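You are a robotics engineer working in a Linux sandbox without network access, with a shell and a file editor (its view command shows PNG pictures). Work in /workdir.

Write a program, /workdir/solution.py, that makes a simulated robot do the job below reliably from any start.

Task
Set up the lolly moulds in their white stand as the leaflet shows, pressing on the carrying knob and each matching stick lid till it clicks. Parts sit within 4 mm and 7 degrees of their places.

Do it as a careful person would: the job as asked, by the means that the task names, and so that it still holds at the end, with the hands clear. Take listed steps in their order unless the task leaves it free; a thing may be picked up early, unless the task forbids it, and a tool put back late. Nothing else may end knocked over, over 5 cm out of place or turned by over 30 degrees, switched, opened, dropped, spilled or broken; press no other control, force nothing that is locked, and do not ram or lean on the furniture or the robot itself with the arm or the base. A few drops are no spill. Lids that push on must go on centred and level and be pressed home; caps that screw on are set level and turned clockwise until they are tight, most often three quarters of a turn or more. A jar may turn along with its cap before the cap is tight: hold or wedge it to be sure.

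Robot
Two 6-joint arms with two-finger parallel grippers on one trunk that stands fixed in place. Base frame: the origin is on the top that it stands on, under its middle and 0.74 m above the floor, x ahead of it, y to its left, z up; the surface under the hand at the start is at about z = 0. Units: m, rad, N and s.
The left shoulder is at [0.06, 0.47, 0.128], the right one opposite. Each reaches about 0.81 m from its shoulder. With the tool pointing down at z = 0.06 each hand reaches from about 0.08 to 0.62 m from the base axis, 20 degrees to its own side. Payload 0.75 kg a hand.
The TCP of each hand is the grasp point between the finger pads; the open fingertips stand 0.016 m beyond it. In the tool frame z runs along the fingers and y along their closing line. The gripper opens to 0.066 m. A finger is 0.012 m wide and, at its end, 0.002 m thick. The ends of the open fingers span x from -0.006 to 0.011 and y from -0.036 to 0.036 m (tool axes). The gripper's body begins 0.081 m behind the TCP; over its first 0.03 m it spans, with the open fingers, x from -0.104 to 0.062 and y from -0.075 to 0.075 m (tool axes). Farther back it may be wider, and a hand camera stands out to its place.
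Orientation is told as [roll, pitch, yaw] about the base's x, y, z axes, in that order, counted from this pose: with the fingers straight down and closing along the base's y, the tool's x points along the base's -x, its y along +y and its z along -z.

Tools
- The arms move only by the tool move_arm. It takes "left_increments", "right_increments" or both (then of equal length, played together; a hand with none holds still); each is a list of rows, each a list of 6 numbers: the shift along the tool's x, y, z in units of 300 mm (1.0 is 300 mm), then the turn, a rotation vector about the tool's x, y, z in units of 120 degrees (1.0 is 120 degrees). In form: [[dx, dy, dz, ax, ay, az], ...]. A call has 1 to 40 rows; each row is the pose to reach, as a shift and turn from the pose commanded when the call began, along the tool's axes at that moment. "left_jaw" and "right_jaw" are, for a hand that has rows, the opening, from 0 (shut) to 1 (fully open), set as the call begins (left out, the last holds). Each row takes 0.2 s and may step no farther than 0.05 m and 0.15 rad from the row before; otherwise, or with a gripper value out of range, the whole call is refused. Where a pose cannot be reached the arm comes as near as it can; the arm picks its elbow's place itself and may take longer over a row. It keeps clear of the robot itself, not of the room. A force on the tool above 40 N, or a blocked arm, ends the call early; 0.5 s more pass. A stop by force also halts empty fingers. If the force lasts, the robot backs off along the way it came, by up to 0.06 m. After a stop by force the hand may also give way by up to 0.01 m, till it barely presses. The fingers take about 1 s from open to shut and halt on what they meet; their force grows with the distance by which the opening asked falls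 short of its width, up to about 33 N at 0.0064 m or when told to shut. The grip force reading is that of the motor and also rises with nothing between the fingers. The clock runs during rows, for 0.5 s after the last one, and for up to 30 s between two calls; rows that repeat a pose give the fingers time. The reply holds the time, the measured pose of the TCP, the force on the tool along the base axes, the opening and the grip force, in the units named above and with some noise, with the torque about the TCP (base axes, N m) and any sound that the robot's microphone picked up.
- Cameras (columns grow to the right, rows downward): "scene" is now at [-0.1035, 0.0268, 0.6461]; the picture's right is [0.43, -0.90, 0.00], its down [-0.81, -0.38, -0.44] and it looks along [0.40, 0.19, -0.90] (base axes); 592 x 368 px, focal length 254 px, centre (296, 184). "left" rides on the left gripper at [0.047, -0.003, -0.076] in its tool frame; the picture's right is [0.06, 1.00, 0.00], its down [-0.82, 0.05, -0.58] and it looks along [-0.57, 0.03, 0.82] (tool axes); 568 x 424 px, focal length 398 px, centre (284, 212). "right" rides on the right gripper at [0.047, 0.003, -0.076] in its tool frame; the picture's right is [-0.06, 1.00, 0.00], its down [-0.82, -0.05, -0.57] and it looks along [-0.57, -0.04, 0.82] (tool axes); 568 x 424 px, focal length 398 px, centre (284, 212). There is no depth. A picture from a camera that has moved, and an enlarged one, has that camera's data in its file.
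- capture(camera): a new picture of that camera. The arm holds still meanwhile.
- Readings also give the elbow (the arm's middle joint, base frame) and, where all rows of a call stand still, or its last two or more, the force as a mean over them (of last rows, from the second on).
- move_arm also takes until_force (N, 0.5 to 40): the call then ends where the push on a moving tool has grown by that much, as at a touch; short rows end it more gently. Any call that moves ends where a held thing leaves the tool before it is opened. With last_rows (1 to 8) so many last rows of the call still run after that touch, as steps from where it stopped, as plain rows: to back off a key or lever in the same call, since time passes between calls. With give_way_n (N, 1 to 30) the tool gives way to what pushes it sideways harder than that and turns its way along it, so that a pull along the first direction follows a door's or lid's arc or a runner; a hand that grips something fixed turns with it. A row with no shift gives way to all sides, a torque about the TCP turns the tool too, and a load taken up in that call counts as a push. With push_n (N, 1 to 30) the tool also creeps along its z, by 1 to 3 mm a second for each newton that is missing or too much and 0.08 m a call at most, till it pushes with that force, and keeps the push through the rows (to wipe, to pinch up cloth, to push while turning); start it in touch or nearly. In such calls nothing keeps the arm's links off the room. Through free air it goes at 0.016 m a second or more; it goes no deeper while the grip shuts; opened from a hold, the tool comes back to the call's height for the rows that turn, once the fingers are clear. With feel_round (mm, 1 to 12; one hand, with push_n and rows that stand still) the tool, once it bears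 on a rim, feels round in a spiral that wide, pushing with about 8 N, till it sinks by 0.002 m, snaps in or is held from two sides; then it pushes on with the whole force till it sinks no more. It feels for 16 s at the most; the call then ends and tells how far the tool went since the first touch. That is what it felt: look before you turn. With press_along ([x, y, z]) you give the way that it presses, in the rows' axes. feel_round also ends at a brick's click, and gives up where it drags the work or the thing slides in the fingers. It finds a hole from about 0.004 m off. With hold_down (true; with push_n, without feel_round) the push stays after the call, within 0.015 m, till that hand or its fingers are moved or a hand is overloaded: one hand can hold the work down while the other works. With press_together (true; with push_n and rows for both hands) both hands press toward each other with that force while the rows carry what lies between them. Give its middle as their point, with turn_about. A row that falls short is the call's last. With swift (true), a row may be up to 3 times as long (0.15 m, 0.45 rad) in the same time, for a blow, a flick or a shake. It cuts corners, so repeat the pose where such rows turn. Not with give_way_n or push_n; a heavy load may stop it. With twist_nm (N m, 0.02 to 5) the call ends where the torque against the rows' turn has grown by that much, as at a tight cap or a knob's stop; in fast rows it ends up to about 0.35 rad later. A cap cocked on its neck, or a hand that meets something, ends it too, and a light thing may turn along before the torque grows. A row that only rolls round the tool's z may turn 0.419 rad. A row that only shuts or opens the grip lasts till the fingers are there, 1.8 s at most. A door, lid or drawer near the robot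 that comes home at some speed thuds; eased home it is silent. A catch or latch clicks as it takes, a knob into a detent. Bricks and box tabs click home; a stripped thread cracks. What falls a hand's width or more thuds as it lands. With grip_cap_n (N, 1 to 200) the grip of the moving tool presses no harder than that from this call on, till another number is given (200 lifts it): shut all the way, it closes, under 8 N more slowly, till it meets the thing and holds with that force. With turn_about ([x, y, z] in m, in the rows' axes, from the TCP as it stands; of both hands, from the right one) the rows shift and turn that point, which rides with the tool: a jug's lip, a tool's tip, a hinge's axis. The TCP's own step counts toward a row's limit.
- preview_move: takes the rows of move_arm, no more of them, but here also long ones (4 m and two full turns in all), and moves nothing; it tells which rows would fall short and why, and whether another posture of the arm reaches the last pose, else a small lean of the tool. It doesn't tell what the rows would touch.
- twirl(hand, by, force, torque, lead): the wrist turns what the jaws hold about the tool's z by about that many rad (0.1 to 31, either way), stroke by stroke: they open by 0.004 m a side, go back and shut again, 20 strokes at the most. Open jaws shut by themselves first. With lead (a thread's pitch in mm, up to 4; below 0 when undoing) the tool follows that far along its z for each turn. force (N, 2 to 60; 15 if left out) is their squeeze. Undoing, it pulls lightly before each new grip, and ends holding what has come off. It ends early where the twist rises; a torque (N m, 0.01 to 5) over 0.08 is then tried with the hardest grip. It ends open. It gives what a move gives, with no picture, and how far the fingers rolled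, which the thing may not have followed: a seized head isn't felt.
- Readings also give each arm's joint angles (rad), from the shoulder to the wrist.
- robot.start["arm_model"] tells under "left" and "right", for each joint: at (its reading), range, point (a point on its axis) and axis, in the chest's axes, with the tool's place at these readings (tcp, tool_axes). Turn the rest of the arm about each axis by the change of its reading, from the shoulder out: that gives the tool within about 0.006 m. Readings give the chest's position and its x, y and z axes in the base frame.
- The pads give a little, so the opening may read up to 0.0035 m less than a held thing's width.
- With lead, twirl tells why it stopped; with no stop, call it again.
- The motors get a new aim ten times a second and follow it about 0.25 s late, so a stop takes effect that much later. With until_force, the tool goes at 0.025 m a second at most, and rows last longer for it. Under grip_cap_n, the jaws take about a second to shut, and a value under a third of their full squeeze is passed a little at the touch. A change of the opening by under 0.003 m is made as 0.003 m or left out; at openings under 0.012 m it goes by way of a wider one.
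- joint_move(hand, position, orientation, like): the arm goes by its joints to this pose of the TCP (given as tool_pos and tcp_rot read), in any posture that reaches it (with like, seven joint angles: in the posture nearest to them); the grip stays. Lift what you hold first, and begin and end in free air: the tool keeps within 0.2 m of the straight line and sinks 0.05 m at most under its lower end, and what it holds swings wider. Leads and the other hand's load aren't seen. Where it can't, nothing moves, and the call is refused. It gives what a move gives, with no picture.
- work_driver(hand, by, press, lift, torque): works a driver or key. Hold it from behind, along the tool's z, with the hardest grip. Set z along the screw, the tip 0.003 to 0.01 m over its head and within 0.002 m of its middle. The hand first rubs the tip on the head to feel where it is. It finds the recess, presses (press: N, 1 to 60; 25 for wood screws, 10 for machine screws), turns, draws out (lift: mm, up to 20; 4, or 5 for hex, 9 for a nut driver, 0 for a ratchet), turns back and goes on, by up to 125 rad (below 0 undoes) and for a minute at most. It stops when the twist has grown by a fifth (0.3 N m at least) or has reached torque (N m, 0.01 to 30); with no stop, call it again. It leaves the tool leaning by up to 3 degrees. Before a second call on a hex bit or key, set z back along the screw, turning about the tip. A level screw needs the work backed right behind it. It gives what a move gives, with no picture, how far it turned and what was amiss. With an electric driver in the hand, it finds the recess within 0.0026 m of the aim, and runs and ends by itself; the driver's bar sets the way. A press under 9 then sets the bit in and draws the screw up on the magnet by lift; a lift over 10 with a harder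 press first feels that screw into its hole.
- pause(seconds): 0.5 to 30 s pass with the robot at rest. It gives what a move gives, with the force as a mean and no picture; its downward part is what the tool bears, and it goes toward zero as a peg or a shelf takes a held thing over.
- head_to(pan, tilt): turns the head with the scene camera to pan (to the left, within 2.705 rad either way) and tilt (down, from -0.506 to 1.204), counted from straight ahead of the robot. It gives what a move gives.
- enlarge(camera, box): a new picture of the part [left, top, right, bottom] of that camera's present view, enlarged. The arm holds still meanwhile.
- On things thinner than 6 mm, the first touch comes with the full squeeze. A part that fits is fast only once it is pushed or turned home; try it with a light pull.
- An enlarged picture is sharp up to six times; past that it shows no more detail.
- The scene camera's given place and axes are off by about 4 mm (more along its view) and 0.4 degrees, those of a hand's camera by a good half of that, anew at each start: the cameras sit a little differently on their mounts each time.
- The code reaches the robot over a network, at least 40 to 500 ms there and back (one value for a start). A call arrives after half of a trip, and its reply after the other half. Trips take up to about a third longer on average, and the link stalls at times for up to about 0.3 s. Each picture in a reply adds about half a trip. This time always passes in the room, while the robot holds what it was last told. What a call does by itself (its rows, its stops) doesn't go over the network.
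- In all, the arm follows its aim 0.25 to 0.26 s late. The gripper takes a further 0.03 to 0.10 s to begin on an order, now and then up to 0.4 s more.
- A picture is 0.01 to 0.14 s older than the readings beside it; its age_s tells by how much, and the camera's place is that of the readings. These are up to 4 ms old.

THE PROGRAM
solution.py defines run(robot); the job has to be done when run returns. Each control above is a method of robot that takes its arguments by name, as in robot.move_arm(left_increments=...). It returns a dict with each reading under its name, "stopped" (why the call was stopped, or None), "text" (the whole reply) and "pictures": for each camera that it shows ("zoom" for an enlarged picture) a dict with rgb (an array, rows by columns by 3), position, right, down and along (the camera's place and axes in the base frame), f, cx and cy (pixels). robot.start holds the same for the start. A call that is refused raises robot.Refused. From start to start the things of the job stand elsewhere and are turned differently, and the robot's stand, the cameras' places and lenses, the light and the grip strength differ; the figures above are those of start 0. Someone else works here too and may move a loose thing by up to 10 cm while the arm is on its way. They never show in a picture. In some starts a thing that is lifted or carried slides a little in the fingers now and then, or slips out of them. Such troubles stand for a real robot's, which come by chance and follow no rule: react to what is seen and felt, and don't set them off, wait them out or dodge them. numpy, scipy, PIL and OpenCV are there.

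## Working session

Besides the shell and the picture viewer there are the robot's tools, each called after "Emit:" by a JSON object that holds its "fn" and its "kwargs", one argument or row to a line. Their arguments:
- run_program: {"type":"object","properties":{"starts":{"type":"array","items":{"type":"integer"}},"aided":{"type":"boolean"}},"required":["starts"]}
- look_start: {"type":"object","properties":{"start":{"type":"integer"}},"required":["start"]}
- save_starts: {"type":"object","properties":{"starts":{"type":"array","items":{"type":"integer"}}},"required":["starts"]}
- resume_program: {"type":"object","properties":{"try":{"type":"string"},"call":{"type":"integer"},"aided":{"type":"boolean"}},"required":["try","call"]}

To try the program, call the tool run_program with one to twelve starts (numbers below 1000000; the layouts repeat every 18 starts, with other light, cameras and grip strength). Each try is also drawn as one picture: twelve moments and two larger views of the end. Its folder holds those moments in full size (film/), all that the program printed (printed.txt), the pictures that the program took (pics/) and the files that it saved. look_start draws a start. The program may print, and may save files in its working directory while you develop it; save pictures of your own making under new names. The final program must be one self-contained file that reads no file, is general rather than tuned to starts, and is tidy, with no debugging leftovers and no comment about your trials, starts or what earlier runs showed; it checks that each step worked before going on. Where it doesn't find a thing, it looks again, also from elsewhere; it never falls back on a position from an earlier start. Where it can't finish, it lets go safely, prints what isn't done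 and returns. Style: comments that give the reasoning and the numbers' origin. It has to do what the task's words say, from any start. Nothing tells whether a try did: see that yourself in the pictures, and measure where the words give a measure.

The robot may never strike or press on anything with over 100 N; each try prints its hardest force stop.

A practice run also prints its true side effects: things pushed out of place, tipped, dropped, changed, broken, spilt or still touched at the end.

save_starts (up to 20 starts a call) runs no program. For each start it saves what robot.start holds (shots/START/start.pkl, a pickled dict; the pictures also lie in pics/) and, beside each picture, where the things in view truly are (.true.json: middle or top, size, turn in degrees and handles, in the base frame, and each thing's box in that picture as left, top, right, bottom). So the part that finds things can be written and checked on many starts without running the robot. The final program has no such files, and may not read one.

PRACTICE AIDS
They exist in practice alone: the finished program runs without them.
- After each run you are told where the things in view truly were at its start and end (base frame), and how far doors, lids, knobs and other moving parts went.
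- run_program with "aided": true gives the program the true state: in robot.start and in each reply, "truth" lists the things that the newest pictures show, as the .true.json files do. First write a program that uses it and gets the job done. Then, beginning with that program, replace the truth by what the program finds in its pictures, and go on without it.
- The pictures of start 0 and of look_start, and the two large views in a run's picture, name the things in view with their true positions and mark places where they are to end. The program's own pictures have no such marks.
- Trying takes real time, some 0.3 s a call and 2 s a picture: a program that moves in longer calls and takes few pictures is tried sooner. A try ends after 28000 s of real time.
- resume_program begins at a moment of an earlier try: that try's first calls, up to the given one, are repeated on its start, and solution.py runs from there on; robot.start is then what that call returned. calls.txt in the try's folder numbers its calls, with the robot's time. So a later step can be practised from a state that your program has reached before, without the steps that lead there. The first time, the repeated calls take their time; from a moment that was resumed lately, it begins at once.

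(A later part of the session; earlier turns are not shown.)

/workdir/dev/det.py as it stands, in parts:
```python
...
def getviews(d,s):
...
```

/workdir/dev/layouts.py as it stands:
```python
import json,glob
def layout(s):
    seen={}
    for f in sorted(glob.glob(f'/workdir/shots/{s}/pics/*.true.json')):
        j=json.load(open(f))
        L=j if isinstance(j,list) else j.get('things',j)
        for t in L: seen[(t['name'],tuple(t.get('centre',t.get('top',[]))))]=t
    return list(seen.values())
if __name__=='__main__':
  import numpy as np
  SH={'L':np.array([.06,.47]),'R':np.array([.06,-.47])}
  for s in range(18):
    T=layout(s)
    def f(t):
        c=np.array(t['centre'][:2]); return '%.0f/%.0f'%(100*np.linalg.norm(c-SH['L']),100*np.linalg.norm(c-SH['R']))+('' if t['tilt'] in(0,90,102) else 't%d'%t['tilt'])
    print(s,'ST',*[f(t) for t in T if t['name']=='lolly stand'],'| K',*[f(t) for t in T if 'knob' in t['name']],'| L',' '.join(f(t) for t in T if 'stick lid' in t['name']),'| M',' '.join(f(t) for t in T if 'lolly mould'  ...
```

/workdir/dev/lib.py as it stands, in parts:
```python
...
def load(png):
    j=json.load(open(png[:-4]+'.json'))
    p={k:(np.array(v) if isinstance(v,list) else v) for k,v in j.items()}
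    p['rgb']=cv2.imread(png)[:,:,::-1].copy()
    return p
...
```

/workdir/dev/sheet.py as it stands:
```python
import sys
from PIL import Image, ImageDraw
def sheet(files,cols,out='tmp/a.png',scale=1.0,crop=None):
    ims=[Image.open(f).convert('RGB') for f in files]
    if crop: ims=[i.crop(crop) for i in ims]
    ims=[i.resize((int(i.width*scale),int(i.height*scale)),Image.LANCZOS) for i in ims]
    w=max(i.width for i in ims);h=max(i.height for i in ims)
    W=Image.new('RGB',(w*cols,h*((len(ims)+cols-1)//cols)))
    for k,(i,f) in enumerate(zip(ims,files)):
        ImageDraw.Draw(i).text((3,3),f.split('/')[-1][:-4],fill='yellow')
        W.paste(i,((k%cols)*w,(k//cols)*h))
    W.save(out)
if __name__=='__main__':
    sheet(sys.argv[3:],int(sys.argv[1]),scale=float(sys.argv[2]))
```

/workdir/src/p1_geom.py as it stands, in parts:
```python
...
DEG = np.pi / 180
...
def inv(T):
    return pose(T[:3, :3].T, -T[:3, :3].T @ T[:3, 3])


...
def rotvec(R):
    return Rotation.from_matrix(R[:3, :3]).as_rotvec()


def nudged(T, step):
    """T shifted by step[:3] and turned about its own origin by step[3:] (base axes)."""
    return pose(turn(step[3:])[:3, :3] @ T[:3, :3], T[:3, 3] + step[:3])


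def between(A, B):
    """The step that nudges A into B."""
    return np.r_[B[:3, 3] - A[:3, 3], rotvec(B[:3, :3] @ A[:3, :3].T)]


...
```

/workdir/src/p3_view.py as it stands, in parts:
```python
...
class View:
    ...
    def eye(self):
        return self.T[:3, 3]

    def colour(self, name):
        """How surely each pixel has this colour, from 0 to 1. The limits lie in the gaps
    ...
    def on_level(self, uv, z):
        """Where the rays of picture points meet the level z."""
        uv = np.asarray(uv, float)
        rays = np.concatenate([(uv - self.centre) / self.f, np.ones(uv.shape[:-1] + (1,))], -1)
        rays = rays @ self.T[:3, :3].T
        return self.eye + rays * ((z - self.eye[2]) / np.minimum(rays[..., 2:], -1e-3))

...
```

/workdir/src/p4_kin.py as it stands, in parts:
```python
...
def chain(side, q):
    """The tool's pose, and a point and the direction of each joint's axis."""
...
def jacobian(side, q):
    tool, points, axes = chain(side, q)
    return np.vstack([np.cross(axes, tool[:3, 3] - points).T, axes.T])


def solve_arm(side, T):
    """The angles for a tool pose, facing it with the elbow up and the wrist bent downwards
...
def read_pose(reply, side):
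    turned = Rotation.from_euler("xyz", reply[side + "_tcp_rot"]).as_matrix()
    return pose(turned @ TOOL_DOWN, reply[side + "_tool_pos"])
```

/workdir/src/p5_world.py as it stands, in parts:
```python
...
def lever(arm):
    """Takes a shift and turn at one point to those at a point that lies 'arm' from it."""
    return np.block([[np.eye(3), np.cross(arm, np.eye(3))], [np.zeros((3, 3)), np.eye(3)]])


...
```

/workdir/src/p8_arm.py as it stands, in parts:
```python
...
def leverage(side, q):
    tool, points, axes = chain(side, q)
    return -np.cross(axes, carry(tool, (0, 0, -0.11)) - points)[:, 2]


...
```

```bash
cd /workdir; cut -c1-260 runs/008_start1/log.txt | head -120
```

```text
[1 2s]      mv l len 351 err [-1.1 -0.4 -1.8] 0.5deg F [ 4.9 -1.5  4.6]
[2 3s]      mv r len 245 err [0.1 1.5 0.5] 0.6deg F [4.4 0.3 4.4]
[8 8s]      mv l len 158 err [ 1.9 -0.4 -0.3] 0.5deg F [0.6 0.7 3.4]
[10 10s]      mv l len 218 err [-2.1 -1.8 -0.4] 0.8deg F [-7.6  8.7 -6.1]
[12 13s]      mv l len 164 err [1.6 1.5 0.8] 0.9deg F [ 3.  -7.   3.6]
[14 16s]      mv l len 336 err [-1.  -0.6 -1.1] 0.7deg F [ 4.1 -0.7  4.8]
[15 17s]      mv r len 158 err [ 2.  -2.1 -0.2] 0.8deg F [0.8 0.7 3. ]
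[17 19s]      mv r len 220 err [-2.5  1.9 -2.4] 0.6deg F [-7.5 -8.8 -7.4]
[19 22s]      mv r len 163 err [ 1.5 -0.5  2.8] 0.5deg F [2.3 6.3 4. ]
[21 26s]      mv r len 336 err [-1.5  1.8 -0.2] 0.3deg F [5.1 0.2 4.9]
[21 44s] survey: missing [] [-0.6 -1.5  1.5 -0.9 -0.6  2.7] [-0.6  0.1 -0.1  2.1  1.2 -1.1]
[21 47s] white knob piR(z68 w17 a90 c1.3)
[22 57s]      mv r len 406 err [ 3.7 -0.6 -0.9] 0.4deg F [0.1 1.7 2.4]
[23 58s]    look right 2  white knob: 0.61  [-0.5  0.5 -0.1][ 0.2 -0.2 -0.1]
[24 59s]      mv r len 53 err [-0.4  0.9  0.4] 0.5deg F [ 1.5 -0.2  3.2]
[25 60s]    look right 1  white knob: unseen
[26 61s]      mv r len 7 err [-0.8  0.1  0.2] 0.4deg F [-0.3  0.8  3.1]
[27 62s]      mv r len 28 err [-0.9  0.1  0.4] 0.2deg F [0.  0.1 3. ]
[28 63s]      jaws r 0 -> 15.1 29.6
[29 64s]      mv r len 90 err [-0.  -1.7 -2.1] 0.3deg F [ 1.4 -0.6 -3.9]
[30 65s]    look right 1  white knob: unseen
[30 65s] white knob taL(z92 w28 a15 c3.7)
[31 69s]      mv r len 248 err [-0.1  0.9 -2.5] 0.5deg F [-2.5 -4.6 -1.1]
[32 74s]      mv l len 421 err [-0.8 -0.1 -0.9] 0.4deg F [2.1 0.4 2.2]
[33 75s]    look right 4  white knob: 0.98  [ 0.1 -0.3 -1.4][-0.   0.7 -0.2]
[34 76s]    look left 3  white knob: 0.80  [-0.3  0.   0.8][ 0.1 -0.4  0.1]
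[35 78s]      mv l len 34 err [-0.1  0.3 -1.5] 0.4deg F [-2.9  5.7 -2.1]
[36 79s]    look left 4 S white knob: 0.81 MOVED [0.  0.5 6.9][ 2.8 -4.6  0.2]
[37 80s]      mv l len 3 err [-0.3 -0.3 -0.6] 0.3deg F [-2.1  6.3 -1.8]
[38 82s]      mv l len 27 err [0.9 0.4 0.1] 0.2deg F [-2.4  5.  -1.8]
[39 83s]      jaws l 0 -> 26.5 29.9
[40 84s]      jaws r 0.039 -> 39.0 0.0
[41 86s]      mv r len 70 err [ 0.8 -0.1  4.2] 0.4deg F [2.6 5.6 1.5]
[42 87s]    look left 4 S white knob: 0.76  [-0.4  1.5  0.3][-0.8 -0.4  0.6]
[43 88s]    look right 4  white knob: 0.96  [0.1 0.  1.1][0.1 0.3 0.2]
[44 91s]      mv r len 427 err [-0.   2.2 -3. ] 0.7deg F [ 0.   0.8 -3. ]
[44 91s] white knob puL(z93 w28 a15 c0.3)
[45 94s]      mv l len 60 err [-0.9 -1.  -1.5] 0.2deg F [-3.1 10.6  0.4]
[46 95s]    look left 5 S white knob: 0.57  [ 0.2 -0.  -0.3][0. 0. 0.]
[47 97s]    look scene 5 S white knob: 0.48  [ 0.  -0.1  0.2][ 0.   0.1 -0. ]
[48 98s]      mv l len 15 err [-0.4 -0.7  2.7] 0.2deg F [  3.8 -11.4   1.7]
[49 100s]    look left 4 S white knob: 0.69  [-0. -0. -0.][-0. -0.  0.]
[50 101s]    look scene 6 S wood holder: 0.93 MOVED [11.1 -0.5  0. ][-0.5 -0.1  0.1]; white knob: 0.55  [-0.  -0.   0.1][-0. -0. -0.]
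[51 103s]      mv l len 4 err [-0.7 -0.3 -0.1] 0.5deg F [ 1.8 -6.2  0.3]
[52 104s]      mv l len 1 err [1.4 0.9 0.2] 0.4deg F [ 2.8 -6.5  0.6]
[53 105s]      mv l len 2 err [-0.5  0.   0. ] 0.2deg F [ 2.1 -9.8  0.8]
[54 107s]      mv l len 18 err [ 0.4 -1.5  1. ] 0.4deg F [ 1.9 -3.3  7.7]
[55 122s]    reply {'push_n': 20, 'feel_round': 4, 'press_along': [np.float64(0.2554044908680228), np.float64(0.014109736841460448), np.float64(0.9667313284313852)]} None [] F [ 2.  -5.1 10.4] {'left_mean force': [0.58, -0.46, 10.5], 'right_mean force': [1.05,
[56 123s]    look scene 6 S white knob: 0.50 MOVED [ 4.2  1.6 -0.6][0.  4.8 0.1]
[57 124s]      jaws l None -> 26.4 30.1
[58 125s]      jaws l 0.042 -> 42.3 0.1
[59 126s]      mv l len 60 err [-0.1  5.1 -7.8] 1.6deg F [ 0.5 -0.5 -3.4]
[60 127s]    look left 7 S wood holder: 0.67 MOVED [-7.3  0.9 -0.2][ 0.3  0.1 -0.1]; white knob: 0.85  [ 0.3 -0.6  0.5][-0.1 -0.1  0. ]
[61 134s]      mv l len 516 err [ 6.  -1.1  3.6] 1.2deg F [ 5.2 -0.1  4.2]
[61 134s] pink mould piR(z75 w24 a15 c1.8 out2)
[62 138s]      mv r len 577 err [ 0.4  0.5 -1.7] 0.8deg F [ -2.3 -14.4  -4.2]
[63 138s]    look right 4 S pink mould: 0.75  [ 0.1  0.4 -0. ][0. 0. 0.]
[64 139s]      mv r len 53 err [0.3 1.  2.8] 0.6deg F [0.4 1.5 2.5]
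[65 140s]    look right 3 S pink mould: 0.99  [-0.  0.  0.][ 0. -0. -0.]
[66 141s]      mv r len 9 err [ 0.2 -2.3 -5. ] 0.7deg F [ -1.3 -11.9  -1.9]
[67 142s]      mv r len 5 err [0.1 0.9 0.9] 0.2deg F [ -2.3 -13.6  -3.3]
[68 143s]      mv r len 29 err [0.1 1.3 3.2] 0.4deg F [-0.8  0.8  4.3]
[69 143s]      mv r len 4 err [ 0.1  0.2 -1.6] 0.1deg F [0.4 2.6 2.6]
[70 144s]      jaws r 0 -> 22.6 13.2
[71 146s]      mv r len 79 err [ 0.2 -1.5  0.2] 0.5deg F [ 0.2 -1.3 -4.6]
[72 147s]    look right 3 S pink mould: 0.78  [ 0.5 -0.2  0.1][0.2 0.5 0.3]
[72 147s] pink mould puR(z71 w24 a14 c0.4)
[73 154s]      mv r len 185 err [2.4 0.1 0.4] 0.8deg F [1.  1.5 2.6]
[74 155s]    look right 5 S pink mould: 0.97  [-0.3  0.  -1.5][-0.  -0.  -0.2]
[75 156s]    look scene 8 S pink mould: 1.00  [ 1.5 -0.7 -1.1][ 0.4  0.9 -0.1]
[76 158s]      mv r len 4 err [-0.8  0.1  0.4] 0.2deg F [7.1 7.1 0.8]
[77 159s]      mv r len 14 err [-0.4  0.2 -0.3] 0.1deg F [0.4 0.9 2.8]
[78 160s]    look right 5 S pink mould: 0.93 MOVED [ 3.2 -0.7 -3.9][0.4 2.8 0.3]
[79 161s]    look scene 8 S pink mould: 0.95  [ 0.   0.7 -0.7][-0.7 -0.1 -0.3]
[80 163s]      mv r len 5 err [ 0.7 -0.3  0.8] 0.4deg F [ 5.5  8.3 -0.3]
[81 166s]      mv r len 50 err [ 0.2 -1.3 -0.4] 0.4deg F [1.8 0.7 1.8]
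[82 167s]      jaws r 0.038 -> 38.1 0.0
[83 168s]      mv r len 60 err [-2.  -0.4 -1.2] 0.3deg F [-0.4 -0.2 -2.5]
[84 169s]    look right 4 S pink mould: 0.99  [-0.2  0.2 -0.6][-0.2 -0.3 -0. ]
[84 174s] yellow mould piR(z75 w24 a0 c1.0 out2)
[85 178s]      mv r len 198 err [-0.9 -0.2 -0.8] 0.3deg F [1.2 8.6 1. ]
[86 179s]    look right 4 S yellow mould: 0.97  [ 0.1  0.2 -0. ][-0. -0.  0.]
[87 180s]      mv r len 53 err [-0.3 -0.2 -0.2] 0.3deg F [-0.5  1.2  3.2]
[88 181s]    look right 3  yellow mould: 0.99  [-0.3 -0.1 -0. ][-0.1  0.1 -0.1]
[89 182s]      mv r len 6 err [ 1.5 -0.5 -0.1] 0.2deg F [0.3 0.8 2.6]
[90 182s]      mv r len 2 err [-0.3  0.2 -0.6] 0.2deg F [-1.   1.4  1.6]
[91 183s]      mv r len 27 err [0.9 0.1 1.1] 0.4deg F [-0.4  1.   3.3]
[92 185s]      jaws r 0 -> 22.7 14.8
[93 187s]      mv r len 80 err [ 1.9 -1.9 -0.9] 0.6deg F [ 0.3 -0.5 -4.6]
[94 188s]    look right 4 S yellow mould: 0.91  [-3.1  0.8 -2.6][-0.5  0.1  0.4]
[94 188s] yellow mould puR(z73 w24 a1 c1.2)
[95 193s]      mv r len 174 err [-2.5  4.2 12.1] 1.8deg F [0.3 1.7 2.7]
[96 194s]    look right 4 S yellow mould: 0.85 MOVED [-2.1 -1.2  0.1][ 0.3 -0.9 -1.7]
[97 195s]    look scene 6 S yellow mould: unseen
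[98 197s]      mv r len 12 err [  0.2  -0.5 -12.8] 1.3deg F [0.2 1.8 2.9]
[99 199s]      mv r len 13 err [ 0.  -1.   1.6] 0.2deg F [ 1.9  4.1 -2.4]
[100 201s]      mv r len 16 err [-0.1  1.1  0.2] 0.5deg F [0.5 1.4 2.4]
[101 202s]    look right 3 S yellow mould: 0.77  [ 1.  -0.5 -0.2][0.3 0.8 0. ]; pink mould: 0.84 MOVED [ 4.  -1.1 -6.2][-2.1 -5.3  1.2]
[102 204s]    look scene 7 S yellow mould: unseen; pink mould: 0.46 MOVED [-4.1  1.  -1. ][ 5.   3.8 -5.6]
[103 205s]      mv r len 1 err [-0.6 -0.2 -1.1] 0.7deg F [-1.2  0.6  1.7]
[104 206s]      mv r len 1 err [ 0.7  0.4 -2. ] 0.3deg F [1.3 3.1 0.8]
[105 208s]      mv r len 1 err [-0.5 -1.4 -0.3] 0.4deg F [-0.7 -1.3 -0.2]
[106 209s]      mv r len 1 err [ 0.3  0.4 -0.3] 0.4deg F [-1.  -0.2  0.4]
[107 212s]      mv r len 46 err [-8.4  4.  17.6] 1.8deg F [-5.5 -2.8 17.8]
[108 213s]      jaws r 0.038 -> 38.0 0.0
[109 214s]      mv r len 60 err [ 0.3 -1.1  2. ] 0.4deg F [ 0.2 -0.2 -3.9]
[110 215s]    look right 3 S yellow mould: unseen
[111 225s]      mv r len 460 err [-3.   1.3  2. ] 0.9deg F [3.5 0.7 3. ]
[111 225s] teal mould piL(z75 w24 a0 c1.3 out2)
[112 228s]      mv l len 414 err [ 1.3 11.3 -4.6] 1.8deg F [-4.2  7.1 -2.6]
[113 229s]    look left 6 S white knob: 0.53 MOVED [-1.6 -1.5  3.1][-5.8  3.8  0.9]; teal mould: 0.89  [ 0.2 -0.4  0.1][ 0.  -0.  -0.1]
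[114 231s]      mv l len 52 err [0.8 0.1 1.4] 0.4deg F [ 0.1 -0.5  2.4]
[115 232s]    look left 6 S teal mould: 0.99  [-0.  -0.1  0. ][-0. -0. -0.]
[116 233s]      mv l len 9 err [-0.3 -0.  -0.3] 0.2deg F [ 1.6 -0.6  2.8]
[117 234s]      mv l len 28 err [-1.6 -1.   0.7] 0.4deg F [ 0.7 -0.7  2.1]
[118 235s]      mv l len 2 err [ 0.4  1.1 -1.9] 0.4deg F [-0.4  1.   1.6]
[119 236s]      jaws l 0 -> 22.6 14.1
[120 238s]      mv l len 80 err [0.3 0.6 0. ] 0.5deg F [ 0.9  1.  -5. ]
[121 239s]    look left 6 S teal mould: 0.81  [ 1.5 -1.8  0.5][ 1.3  0.7 -0.4]
[121 239s] teal mould puL(z74 w24 a1 c1.5 s12)
```

View /workdir/runs/008_start1/film.png

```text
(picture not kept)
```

```bash
cd /workdir; grep -h reply runs/008_start*/log.txt | sed 's/np.float64//g' | cut -c1-700; tail -n 8 runs/008_start1/log.txt | cut -c1-200; sed -n 40,62p runs/008_start3/log.txt | cut -c1-200; tail -n 8 runs/008_start3/log.txt | cut -c1-200; python3 - <<'E'
import pickle,numpy as np
np.set_printoptions(precision=2,suppress=True)
for s in (1,3):
    M=pickle.load(open(f'runs/008_start{s}/moves.pkl','rb'))
    print(M[-1]['read'])
E
```

```text
[55 122s]    reply {'push_n': 20, 'feel_round': 4, 'press_along': [(0.2554044908680228), (0.014109736841460448), (0.9667313284313852)]} None [] F [ 2.  -5.1 10.4] {'left_mean force': [0.58, -0.46, 10.5], 'right_mean force': [1.05, 0.17, -0.27], "left joints allow a turn about the tool's z of": [3.316, -2.618], 'the left tool went since the first touch': [0.0002, 0.001, -0.0014]}
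[187 361s]    reply {'left_jaw': 1.0} stopped in row 17 (left hand): the arm was blocked (upper arm on something outside); the commanded pose is now the measured one [] F [-1.2  0.5 -3.4] {"left joints allow a turn about the tool's z of": [2.443, -3.491], 'the left upper arm leant on something, up to 38 N': '', 'hardest press of base, trunk or arm so far': '37 N', 'stops so far': 1, 'stopped in row 17 (left hand)': 'the arm was blocked (upper arm on something outside); the commanded pose is now the measured one'}
[59 117s]    reply {'push_n': 20, 'feel_round': 4, 'press_along': [(0.2571262840979892), (0.026266708051233826), (0.9660207731069305)]} None [] F [-1.1  0.2 12. ] {'left_mean force': [-0.14, 0.65, 10.06], 'right_mean force': [0.2, 0.25, -0.21], "left joints allow a turn about the tool's z of": [3.316, -2.618], 'the left tool went since the first touch': [0.0023, -0.0021, -0.0017]}
[151 271s]    reply {} stopped in row 15 (left hand): the arm was blocked (upper arm on something outside); the commanded pose is now the measured one [] F [1.  0.  0.1] {"left joints allow a turn about the tool's z of": [2.269, -3.665], 'the left upper arm leant on something, up to 47 N': '', 'hardest press of base, trunk or arm so far': '47 N', 'stops so far': 1, 'stopped in row 15 (left hand)': 'the arm was blocked (upper arm on something outside); the commanded pose is now the measured one'}
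[183 346s]      mv l len 37 err [-0.8  0.8 -1. ] 0.4deg F [-0.5 -0.1  2.9]
[184 348s]      jaws l 0.038 -> 38.5 0.1
[185 349s]      mv l len 60 err [-2.4  0.5 -2.2] 0.8deg F [-2.2 13.5 -2.6]
[186 349s]    look left 3  yellow mould: 0.99  [ 0.1 -0.2 -0.3][ 0.1  0.1 -0.2]
[186 356s] pink mould piL(z75 w48 a15 c2.0 out2)
[187 361s]    reply {'left_jaw': 1.0} stopped in row 17 (left hand): the arm was blocked (upper arm on something outside); the commanded pose is now the measured one [] F [-1.2  0.5 -3.4] {"left joint
[187 361s] SETBACK the left arm was stopped: stopped in row 17 (left hand): the arm was blocked (upper arm on something outside); the commanded pose is now the measured one
[187 361s] end
[47 89s]    look left 5 S white knob: 0.55  [-0.1 -0.1  0.1][ 0.1 -0.  -0.1]
[48 90s]    look scene 5 S white knob: 0.72  [ 0.  -0.   0.1][-0.  0. -0.]
[49 91s]      mv l len 16 err [-2.2 -1.6  2.9] 0.8deg F [ 2.8 -9.6  2. ]
[50 93s]    look left 5 S white knob: 0.60  [-0.1  0.  -0. ][-0. -0. -0.]
[51 94s]    look scene 5 S white knob: 0.72  [0. 0. 0.][-0.1 -0.1 -0. ]
[52 95s]      mv l len 6 err [-1.8  0.  -3.9] 0.7deg F [-4.   8.6 -0.7]
[53 96s]      mv l len 4 err [ 0.2 -1.7  1. ] 0.2deg F [ 0.6 -1.8  0.1]
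[54 97s]      mv l len 1 err [2.5 0.1 2.2] 0.6deg F [ 2.8 -7.9 -0.4]
[55 98s]      mv l len 4 err [ 1.4  1.1 -2.8] 0.5deg F [  5.7 -10.7   1.9]
[56 99s]      mv l len 1 err [0.  1.3 0. ] 0.4deg F [ 2.2 -4.1  0.3]
[57 100s]      mv l len 1 err [-1.4  0.8 -0. ] 0.4deg F [ 2.2 -4.3 -0.4]
[58 103s]      mv l len 15 err [ 1.  -0.3  0.6] 0.3deg F [0.8 0.9 5.2]
[59 117s]    reply {'push_n': 20, 'feel_round': 4, 'press_along': [np.float64(0.2571262840979892), np.float64(0.026266708051233826), np.float64(0.9660207731069305)]} None [] F [-1.1  0.2 12. ] {'left_
[60 118s]    look scene 5 S white knob: 0.69 MOVED [ 5.7  2.  -0.4][-2.6  2.9  0.6]
[61 119s]      jaws l None -> 26.4 29.0
[62 120s]      jaws l 0.042 -> 42.2 0.0
[63 121s]      mv l len 60 err [ 2.6  1.6 -7.3] 1.1deg F [ 0.7 -0.7 -3.7]
[64 122s]    look left 5 S white knob: 0.93  [-0.1 -0.5  0.6][ 0.2 -0.1  0. ]
[65 129s]      mv l len 496 err [-1.  -0.6  0.9] 0.5deg F [ 3.5 -1.   3. ]
[65 129s] pink mould piR(z76 w48 a45 c3.6 out2)
[66 131s]      mv r len 659 err [-3.5  0.9 -6.8] 0.9deg F [ -3. -10.  -1.]
[67 132s]    look right 3  pink mould: 0.79  [-0.2  0.4  0.1][-0.1 -0.2 -0.1]
[68 133s]      mv r len 50 err [1.5 0.1 0. ] 0.2deg F [ -3.5 -11.9  -0.4]
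[147 263s]      mv l len 27 err [-0.   0.   0.5] 0.6deg F [ 1.1 -1.1  3.3]
[148 264s]      jaws l 0 -> 22.6 12.8
[149 266s]      mv l len 78 err [-0.8  0.8 -1.1] 0.2deg F [-4.7  2.9 -1.7]
[150 267s]    look left 1  teal mould: 0.93  [-0.6 -0.   0.4][ 0.2 -0.1 -0.3]
[150 267s] teal mould puL(z75 w24 a31 c1.6)
[151 271s]    reply {} stopped in row 15 (left hand): the arm was blocked (upper arm on something outside); the commanded pose is now the measured one [] F [1.  0.  0.1] {"left joints allow a turn abo
[151 271s] SETBACK the left arm was stopped: stopped in row 15 (left hand): the arm was blocked (upper arm on something outside); the commanded pose is now the measured one
[151 271s] end
[-1.33  0.7   0.76  0.02  1.71  1.75]
[-0.36  0.1   1.8   0.11  1.74  0.16]
```

```bash
cd /workdir; d=runs/008_start1; python3 dev/sheet.py 3 0.9 $d/o025* $d/o030* $d/o036* $d/o049* $d/o056* $d/o078* $d/o096* $d/o101* $d/o102*
```

```text
(no output)
```

View /workdir/tmp/a.png

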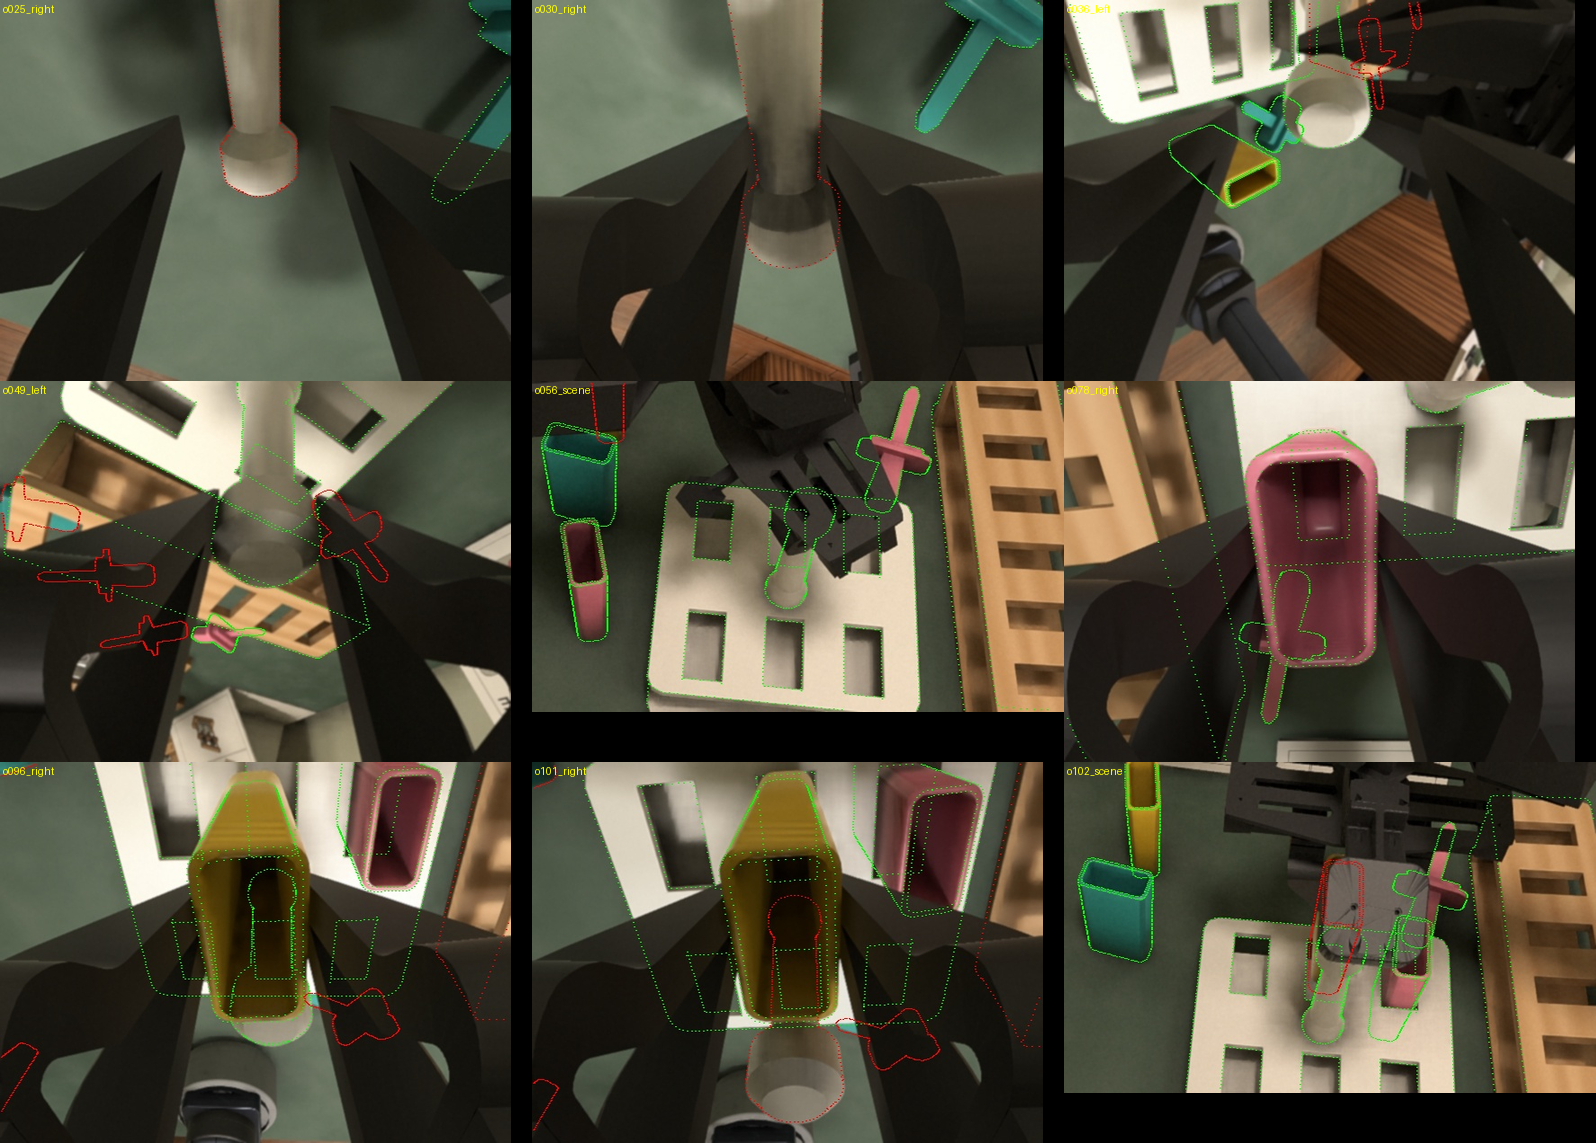

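```bash
cd /workdir; cat > dev/fric.py <<'E'
import sys; sys.path[:0]=['dev']
from lib import *
np.set_printoptions(precision=1,suppress=True,linewidth=170)
rows=[]
for f in sum([glob.glob(a+'/moves.pkl') for a in sys.argv[1:]],[]):
    M=pickle.load(open(f,'rb')); bad=set()
    for m in M:
        if not m['free']:
            if m['side']=='left' and 'raw' not in m: bad.add('left')
            continue
        if m['side'] in bad: continue
        m['g']=(f,m['side'],m['epoch']); rows.append(m)
print(len(rows))
for j in range(6):
    R=[m for m in rows if abs(m['moved'][j])>0.012 and np.sign(m['moved'][j])==m['heading'][j]]
    G=sorted({m['g'] for m in R})
    lev=np.array([leverage(m['side'],m['read']) for m in R]); h=np.array([m['heading'][j] for m in R])
    y=np.array([(m['read']-m.get('raw',m['cmd']))[j] for m in R])*1000
    A=np.c_[lev[:,j],-h,-h*np.abs(lev[:,j]),np.array([[m['g']==g for g in G] for m in R],float)]
    c=np.linalg.lstsq(A,y,rcond=1e-6)[0]; r=y-A@c
    print(j,len(R),'sag,drag,loaded',c[:3],'const',c[3:9],'rms %.1f'%r.std(),'lev %.2f..%.2f'%(lev[:,j].min(),lev[:,j].max()), 'by group drag',np.array([np.mean((r*-h)[[m['g']==g for m in R]]) for g in G[:8]]))
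E
python3 dev/fric.py runs/008_start1 runs/008_start3
cat > dev/wall.py <<'E'
import sys; sys.path[:0]=['dev']
from det import *
for s in range(9):
    W,v,hs=getviews(f'runs/007_start{s}',s)
    m=cv2.erode((v.colour('mat')>0.5).astype(np.uint8),np.ones((3,3),np.uint8)); r,c=np.nonzero(m); P=v.on_level(np.c_[c,r]+.5,0)
    out=[]
    for x in (0,0.1,0.2,0.3,0.4,0.5,0.6):
        k=(abs(P[:,0]-x)<0.03); h=np.histogram(P[k,1],np.arange(0.4,1.0,0.01))[0]; out.append(0.41+0.01*np.nonzero(h>15)[0].max() if (h>15).any() else 0)
    k=(abs(P[:,1]-0.5)<0.08); h=np.histogram(P[k,0],np.arange(0.4,1.0,0.01))[0]
    print(s,np.array(out),'x',0.41+0.01*np.nonzero(h>15)[0].max())
E
python3 dev/wall.py
```

```text
112
0 61 sag,drag,loaded [0.  3.6 0. ] const [ 0.6 -0.4  4.  -0.7] rms 2.7 lev 0.00..0.00 by group drag [-0.6  0.8  1.2 -1.7]
1 73 sag,drag,loaded [56.6 -0.8 27.1] const [-8.5 -8.5 -7.6 -7.2] rms 2.3 lev 0.16..0.64 by group drag [ 0.5  0.5  0.7 -1.6]
2 79 sag,drag,loaded [-44.   14.1 -24.5] const [21.2 17.1 19.6 18.6] rms 5.0 lev 0.22..0.36 by group drag [-1.5  1.4 -1.1 -1.2]
3 41 sag,drag,loaded [64.6  0.1 50.9] const [ 1.5 -1.7 -4.1  3.2] rms 4.3 lev -0.05..0.06 by group drag [-1.8 -0.3 -2.   1.9]
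4 80 sag,drag,loaded [120.7   1.6 -27.4] const [-2.6  1.7 -0.4 -2.2] rms 3.8 lev -0.02..0.06 by group drag [ 0.   0.5 -2.   0.2]
5 62 sag,drag,loaded [-0.   4.1 -0. ] const [ 3.5 -0.6  5.  -0.8] rms 4.5 lev -0.00..0.00 by group drag [-0.2 -0.1 -1.7  1.4]
0 [0.79 0.79 0.79 0.79 0.79 0.79 0.79] x 0.74
1 [0.58 0.   0.58 0.58 0.58 0.58 0.58] x 0.69
2 [0.78 0.78 0.78 0.78 0.78 0.77 0.77] x 0.6599999999999999
3 [0.59 0.   0.59 0.59 0.59 0.59 0.59] x 0.69
4 [0.73 0.73 0.73 0.73 0.73 0.73 0.73] x 0.74
5 [0.74 0.74 0.74 0.74 0.74 0.74 0.74] x 0.73
6 [0.59 0.   0.59 0.58 0.58 0.58 0.58] x 0.6799999999999999
7 [0.74 0.79 0.79 0.79 0.79 0.79 0.79] x 0.74
8 [0.63 0.63 0.63 0.63 0.63 0.63 0.63] x 0.6699999999999999
```

```bash
cd /workdir; cat > dev/fric.py <<'E'
import sys; sys.path[:0]=['dev']
from lib import *
np.set_printoptions(precision=1,suppress=True,linewidth=170)
rows=[]
for f in sum([glob.glob(a+'/moves.pkl') for a in sys.argv[1:]],[]):
    M=pickle.load(open(f,'rb')); bad=set()
    for m in M:
        if not m['free']:
            if m['side']=='left' and 'raw' not in m: bad.add('left')
            continue
        if m['side'] in bad: continue
        m['g']=(f,m['side'],m['epoch']); rows.append(m)
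G=sorted({m['g'] for m in rows}); print(len(rows),len(G))
A=[];y=[];Js=[];info=[]
for m in rows:
    c=m.get('raw',m['cmd'])
    if c is None: continue
    T=chain(m['side'],c)[0]; K=np.linalg.solve(jacobian(m['side'],c),lever(T[:3,3]-np.array([.3,0,.2]))); lev=leverage(m['side'],m['read'])
    for j in range(6):
        h=m['heading'][j]
        if abs(m['moved'][j])>0.012 and np.sign(m['moved'][j])==h:
            a=np.zeros(18+6*len(G)); a[j]=lev[j]; a[6+j]=-h; a[12+j]=-h*abs(lev[j])*(j in (1,2)); g=G.index(m['g']); a[18+6*g:24+6*g]=K[j]
            A.append(a); y.append((m['read']-c)[j]*1000); Js.append(j); info.append((g,h,abs(m['moved'][j]),m.get('pace',0)))
A=np.array(A);y=np.array(y);Js=np.array(Js);info=np.array(info)
w=np.ones(len(y))
for it in range(3):
    c=np.linalg.solve(A.T@(A*w[:,None])+1e-4*np.eye(A.shape[1]),A.T@(y*w)); r=y-A@c; w=1/(1+(r/6)**2)
print('SAG',c[:6]);print('DRAG',c[6:12]);print('LOADED',c[12:18])
for j in range(6):
    k=Js==j; print(j,k.sum(),'rms %.1f'%r[k].std(),'extra drag by size',np.array([np.mean((-r*info[:,1])[k&(info[:,2]>a)&(info[:,2]<=b)]) for a,b in ((0,.03),(.03,.1),(.1,.3),(.3,9))]),'by group',np.array([np.mean((-r*info[:,1])[k&(info[:,0]==g)]) for g in range(len(G)) if (k&(info[:,0]==g)).sum()>12])[:14])
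print(c[18:].reshape(-1,6)[:4])
E
python3 dev/fric.py runs/008_start1 runs/008_start3; python3 - <<'E'
import sys; sys.path[:0]=['dev']
from lib import *
for s in (1,3):
    M=pickle.load(open(f'runs/008_start{s}/moves.pkl','rb'))
    print(sorted([(round(0.47+0.3*np.sin(m['read'][1])*np.sin(m['read'][0]),3),round(m['read'][0],2)) for m in M if m['side']=='left'])[-4:])
E
```

```text
112 4
SAG [ 0.  38.1 32.6 88.1 70.8  0. ]
DRAG [ 4.7 -0.6 10.4  1.6  1.5  3.9]
LOADED [ 0.  25.1 -9.2  0.   0.   0. ]
0 61 rms 2.7 extra drag by size [ 0.3  0.1  0.5 -0.2] by group [ 0.1 -1. ]
1 73 rms 2.6 extra drag by size [ 0.4  0.9  0.6 -1. ] by group [ 0.6 -0.8]
2 79 rms 4.1 extra drag by size [-1.2  0.4  0.7 -0.3] by group [ 0.8 -0.5]
3 41 rms 3.9 extra drag by size [-0.8  0.8 -1.6 -0.2] by group [-0.6  1.6]
4 80 rms 3.6 extra drag by size [-1.7  1.1  0.6 -0.2] by group [0.2 1.1]
5 62 rms 4.3 extra drag by size [-0.  -0.8  nan  1. ] by group [0.3 2.2]
[[ 0.3 -1.   3.4 -6.1 -7.2 -2.3]
 [ 0.5  0.6  2.3  3.5 -3.2  0.4]
 [ 1.1 -0.   1.8 -3.5 -1.9 -0.3]
 [ 0.8  0.7  2.6  5.9 -2.3 -2.8]]
[(np.float64(0.48), np.float64(-1.15)), (np.float64(0.489), np.float64(-1.12)), (np.float64(0.507), np.float64(-0.56)), (np.float64(0.513), np.float64(-1.09))]
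[(np.float64(0.515), np.float64(-1.08)), (np.float64(0.517), np.float64(-1.08)), (np.float64(0.519), np.float64(-1.07)), (np.float64(0.535), np.float64(-1.04))]
numpy/_core/fromnumeric.py:3860: RuntimeWarning: Mean of empty slice.
  return _methods._mean(a, axis=axis, dtype=dtype,
numpy/_core/_methods.py:144: RuntimeWarning: invalid value encountered in scalar divide
  ret = ret.dtype.type(ret / rcount)
```

```bash
cd /workdir; cat > solution.py <<'E'
import numpy as np
def show(r):
    print({k:v for k,v in r.items() if k not in ('text','pictures','left_joint angles','left_elbow','chest position','chest axes','head pan, tilt','arm_model') and not k.startswith('right') and 'allow' not in k})
def run(robot):
    show(robot.start)
    for n in (12,18,24,30):
        show(robot.move_arm(left_increments=[[0]*6]*12,push_n=n,press_along=[0.2554,0.0141,0.9667]))
    show(robot.pause(seconds=1))
    show(robot.move_arm(left_increments=[[0]*6]*2))
E
```

```text
(no output)
```

Emit:
{"fn": "resume_program", "kwargs": {
  "try": "008_start1",
  "call": 54
}}

```text
start 1: the program ran to its end; ended at 156 s after 6 calls; force stops 0; side effects: lolly knob is still touched; picture: runs/009_start1/film.png
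truly, at the start (base frame, m): lolly stand middle [0.233, -0.045, 0.032], turned 91.0 degrees; pink lolly mould middle [0.227, 0.086, 0.043], turned -73.0 degrees; yellow lolly mould middle [0.102, -0.037, 0.043], turned 3.0 degrees; teal lolly mould middle [0.309, 0.101, 0.043], turned 170.0 degrees; teal lolly mould middle [0.021, 0.22, 0.043], turned -143.0 degrees; yellow lolly mould middle [0.394, 0.095, 0.043], turned 100.0 degrees; pink lolly mould middle [0.181, 0.224, 0.043], turned -81.0 degrees; pink stick lid middle [0.377, -0.321, 0.017], turned -113.0 degrees; yellow stick lid middle [0.301, -0.394, 0.017], turned 36.0 degrees; teal stick lid middle [0.134, -0.263, 0.017], turned 10.0 degrees; teal stick lid middle [0.106, -0.111, 0.017], turned -127.0 degrees; yellow stick lid middle [0.22, -0.305, 0.017], turned 23.0 degrees; pink stick lid middle [0.383, -0.125, 0.017], turned 166.0 degrees; carrying knob middle [0.084, -0.188, 0.014], turned 41.0 degrees; drying holder middle [0.289, -0.199, 0.035], turned -87.0 degrees; guide post middle [0.359, -0.463, 0.099], turned -87.0 degrees
truly, at the end (base frame, m): lolly stand middle [0.233, -0.045, 0.032], turned 91.0 degrees; pink lolly mould middle [0.227, 0.086, 0.043], turned -73.0 degrees; yellow lolly mould middle [0.102, -0.037, 0.043], turned 3.0 degrees; teal lolly mould middle [0.309, 0.101, 0.043], turned 170.0 degrees; teal lolly mould middle [0.021, 0.22, 0.043], turned -143.0 degrees; yellow lolly mould middle [0.394, 0.095, 0.043], turned 100.0 degrees; pink lolly mould middle [0.181, 0.224, 0.043], turned -81.0 degrees; pink stick lid middle [0.377, -0.321, 0.017], turned -113.0 degrees; yellow stick lid middle [0.301, -0.394, 0.017], turned 36.0 degrees; teal stick lid middle [0.134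, -0.263, 0.017], turned 10.0 degrees; teal stick lid middle [0.106, -0.111, 0.017], turned -127.0 degrees; yellow stick lid middle [0.22, -0.305, 0.017], turned 23.0 degrees; pink stick lid middle [0.383, -0.125, 0.017], turned 166.0 degrees; carrying knob middle [0.237, -0.052, 0.103], turned 24.0 degrees; drying holder middle [0.289, -0.199, 0.035], turned -87.0 degrees; guide post middle [0.359, -0.463, 0.099], turned -87.0 degrees
{'stopped': None, 'time': 139.3, 'left_tool_pos': [0.2368, -0.0444, 0.1497], 'left_tcp_rot': [-0.011, -0.255, -0.956], 'left_force': [1.9, -3.9, 7.5], 'left_torque': [0.25, 0.12, -0.02], 'left_finger_gap': 0.0264, 'left_grip_force': 30.6}
{'stopped': None, 'time': 142.7, 'left_tool_pos': [0.2387, -0.0473, 0.1493], 'left_tcp_rot': [-0.016, -0.286, -0.956], 'left_force': [1.8, -3.9, 13.6], 'left_mean force': [1.99, -4.54, 12.31], 'left_torque': [0.21, 0.08, -0.02], 'left_finger_gap': 0.0263, 'left_grip_force': 29.8}
{'stopped': None, 'time': 146.1, 'left_tool_pos': [0.2397, -0.049, 0.149], 'left_tcp_rot': [-0.023, -0.314, -0.955], 'left_force': [3.2, -2.8, 21.0], 'left_mean force': [1.55, -2.4, 18.73], 'left_torque': [0.17, -0.01, -0.02], 'left_finger_gap': 0.0264, 'left_grip_force': 29.9}
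{'stopped': None, 'time': 149.5, 'left_tool_pos': [0.241, -0.0517, 0.1488], 'left_tcp_rot': [-0.03, -0.337, -0.953], 'left_force': [1.1, -1.6, 26.2], 'left_mean force': [1.46, -2.23, 25.55], 'left_torque': [0.17, -0.01, -0.06], 'left_finger_gap': 0.0264, 'left_grip_force': 30.0}
{'stopped': None, 'time': 152.8, 'left_tool_pos': [0.2417, -0.054, 0.1482], 'left_tcp_rot': [-0.035, -0.356, -0.951], 'left_force': [0.2, 0.3, 32.9], 'left_mean force': [0.7, -0.88, 31.98], 'left_torque': [0.18, -0.05, 0.04], 'left_finger_gap': 0.0264, 'left_grip_force': 29.7}
{'stopped': None, 'time': 154.8, 'left_tool_pos': [0.242, -0.0544, 0.1481], 'left_tcp_rot': [-0.037, -0.359, -0.951], 'left_force': [0.6, 0.6, 32.6], 'left_mean force': [0.67, 0.0, 32.29], 'left_torque': [0.12, 0.04, 0.02], 'left_finger_gap': 0.0264, 'left_grip_force': 30.1}
{'stopped': None, 'time': 156.2, 'left_tool_pos': [0.242, -0.0544, 0.148], 'left_tcp_rot': [-0.037, -0.359, -0.951], 'left_force': [0.3, 1.7, 32.2], 'left_mean force': [0.44, 0.53, 32.25], 'left_torque': [0.13, 0.02, -0.03], 'left_finger_gap': 0.0264, 'left_grip_force': 29.9}
```

```bash
cd /workdir; cat src/p1_geom.py src/p4_kin.py > solution.py; cat >> solution.py <<'E'
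import pickle
np.set_printoptions(precision=1, suppress=True, linewidth=200)
def row(aim, T):
    step = inv(aim) @ T
    return [float(value) for value in np.r_[step[:3, 3] / 0.3, rotvec(step) / (120*DEG)]]
def run(robot):
    s='left'; aim=read_pose(robot.start,s); q0=solve_arm(s,aim); rng=np.random.default_rng(0); A=[];B=[]
    J0=jacobian(s,q0)
    for k in range(24):
        F=np.r_[rng.normal(size=2)*2,-rng.uniform(3,22),rng.normal(size=3)*0.1]
        c=q0+(J0.T@F)/np.array([90,150,130,25,25,25]); T=chain(s,c)[0]
        r=robot.move_arm(left_increments=[row(aim,T)]*4); aim=T
        q=solve_arm(s,read_pose(r,s)); W=np.r_[r['left_mean force'],r['left_torque']]
        A.append(q-c); B.append(jacobian(s,q).T@W)
        if r['stopped'] or 'click' in r['text']: print(k,r['stopped'],[l for l in r['text'].split('\n') if 'click' in l])
    A=np.array(A);B=np.array(B)
    for j in range(6):
        p=np.polyfit(A[:,j],B[:,j],1); print(j,'K %.1f'%p[0],'rms %.3f'%np.std(B[:,j]-np.polyval(p,A[:,j])),'range %.0f'%(1000*np.ptp(A[:,j])))
E
```

```text
(no output)
```

Emit:
{"fn": "resume_program", "kwargs": {
  "try": "008_start1",
  "call": 54
}}

```text
start 1: the program crashed; ended at 147 s after 5 calls; force stops 0; side effects: lolly knob is still touched; picture: runs/010_start1/film.png
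truly, at the start (base frame, m): lolly stand middle [0.233, -0.045, 0.032], turned 91.0 degrees; pink lolly mould middle [0.227, 0.086, 0.043], turned -73.0 degrees; yellow lolly mould middle [0.102, -0.037, 0.043], turned 3.0 degrees; teal lolly mould middle [0.309, 0.101, 0.043], turned 170.0 degrees; teal lolly mould middle [0.021, 0.22, 0.043], turned -143.0 degrees; yellow lolly mould middle [0.394, 0.095, 0.043], turned 100.0 degrees; pink lolly mould middle [0.181, 0.224, 0.043], turned -81.0 degrees; pink stick lid middle [0.377, -0.321, 0.017], turned -113.0 degrees; yellow stick lid middle [0.301, -0.394, 0.017], turned 36.0 degrees; teal stick lid middle [0.134, -0.263, 0.017], turned 10.0 degrees; teal stick lid middle [0.106, -0.111, 0.017], turned -127.0 degrees; yellow stick lid middle [0.22, -0.305, 0.017], turned 23.0 degrees; pink stick lid middle [0.383, -0.125, 0.017], turned 166.0 degrees; carrying knob middle [0.084, -0.188, 0.014], turned 41.0 degrees; drying holder middle [0.289, -0.199, 0.035], turned -87.0 degrees; guide post middle [0.359, -0.463, 0.099], turned -87.0 degrees
truly, at the end (base frame, m): lolly stand middle [0.233, -0.045, 0.032], turned 91.0 degrees; pink lolly mould middle [0.227, 0.086, 0.043], turned -73.0 degrees; yellow lolly mould middle [0.102, -0.037, 0.043], turned 3.0 degrees; teal lolly mould middle [0.309, 0.101, 0.043], turned 170.0 degrees; teal lolly mould middle [0.021, 0.22, 0.043], turned -143.0 degrees; pink lolly mould middle [0.181, 0.224, 0.043], turned -81.0 degrees; pink stick lid middle [0.377, -0.321, 0.017], turned -113.0 degrees; yellow stick lid middle [0.301, -0.394, 0.017], turned 36.0 degrees; teal stick lid middle [0.134, -0.263, 0.017], turned 10.0 degrees; teal stick lid middle [0.106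, -0.111, 0.017], turned -127.0 degrees; yellow stick lid middle [0.22, -0.305, 0.017], turned 23.0 degrees; pink stick lid middle [0.383, -0.125, 0.017], turned 166.0 degrees; carrying knob middle [0.233, -0.045, 0.102], turned 27.0 degrees; drying holder middle [0.289, -0.199, 0.035], turned -87.0 degrees; guide post middle [0.359, -0.463, 0.099], turned -87.0 degrees; guide post middle [0.363, -0.527, 0.099], turned -87.0 degrees
Traceback (most recent call last):
  File "solution.py", line 257, in run
    r=robot.move_arm(left_increments=[row(aim,T)]*4); aim=T
Refused: row 1 steps farther than a row can; nothing moved
```

```bash
cd /workdir; python3 - <<'E'
s=open('solution.py').read()
s=s.replace("r=robot.move_arm(left_increments=[row(aim,T)]*4); aim=T","r=robot.move_arm(left_increments=[row(aim,nudged(aim,between(aim,T)*t)) for t in (.33,.66,1,1,1,1)]); aim=T")
s=s.replace("""        if r['stopped'] or 'click' in r['text']: print(k,r['stopped'],[l for l in r['text'].split('\\n') if 'click' in l])""","""        ex={a:b for a,b in r.items() if a not in robot.start and 'mean' not in a}
        if k<8 or ex: print(k,F[:3],W[:3],between(chain(s,q0)[0],chain(s,q)[0])*1000,ex)""")
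open('solution.py','w').write(s)
E
cat shots/1/pics/000_scene.true.json | python3 -c "
import json,sys
j=json.load(sys.stdin); L=j if isinstance(j,list) else j.get('things',j)
seen=set()
for t in L:
    if t['name'].split()[-1] not in seen: seen.add(t['name'].split()[-1]); print(t)
"
```

```text
{'name': 'lolly stand', 'centre': [0.233, -0.045, 0.032], 'size': [0.168, 0.156, 0.063], 'yaw': 91.0, 'tilt': 0, 'foot_top_z': [0.0, 0.063], 'box': [282, 142, 342, 196]}
{'name': 'pink lolly mould', 'centre': [0.227, 0.086, 0.043], 'size': [0.024, 0.048, 0.085], 'yaw': -73.0, 'tilt': 0, 'foot_top_z': [0.0, 0.085], 'box': [259, 153, 273, 181]}
{'name': 'pink stick lid', 'centre': [0.377, -0.321, 0.017], 'size': [0.03, 0.054, 0.104], 'yaw': -113.0, 'tilt': 102, 'foot_top_z': [-0.009, 0.042], 'box': [377, 124, 406, 140]}
{'name': 'carrying knob', 'centre': [0.084, -0.188, 0.014], 'size': [0.028, 0.028, 0.103], 'yaw': 41.0, 'tilt': 90, 'foot_top_z': [0.0, 0.028], 'box': [346, 201, 379, 233]}
{'name': 'drying holder', 'centre': [0.289, -0.199, 0.035], 'size': [0.072, 0.276, 0.07], 'yaw': -87.0, 'tilt': 0, 'foot_top_z': [0.0, 0.07], 'box': [340, 108, 384, 197]}
{'name': 'guide post', 'centre': [0.359, -0.463, 0.099], 'size': [0.02, 0.02, 0.169], 'yaw': -87.0, 'tilt': 0, 'foot_top_z': [0.014, 0.183], 'box': [432, 96, 471, 138]}
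```

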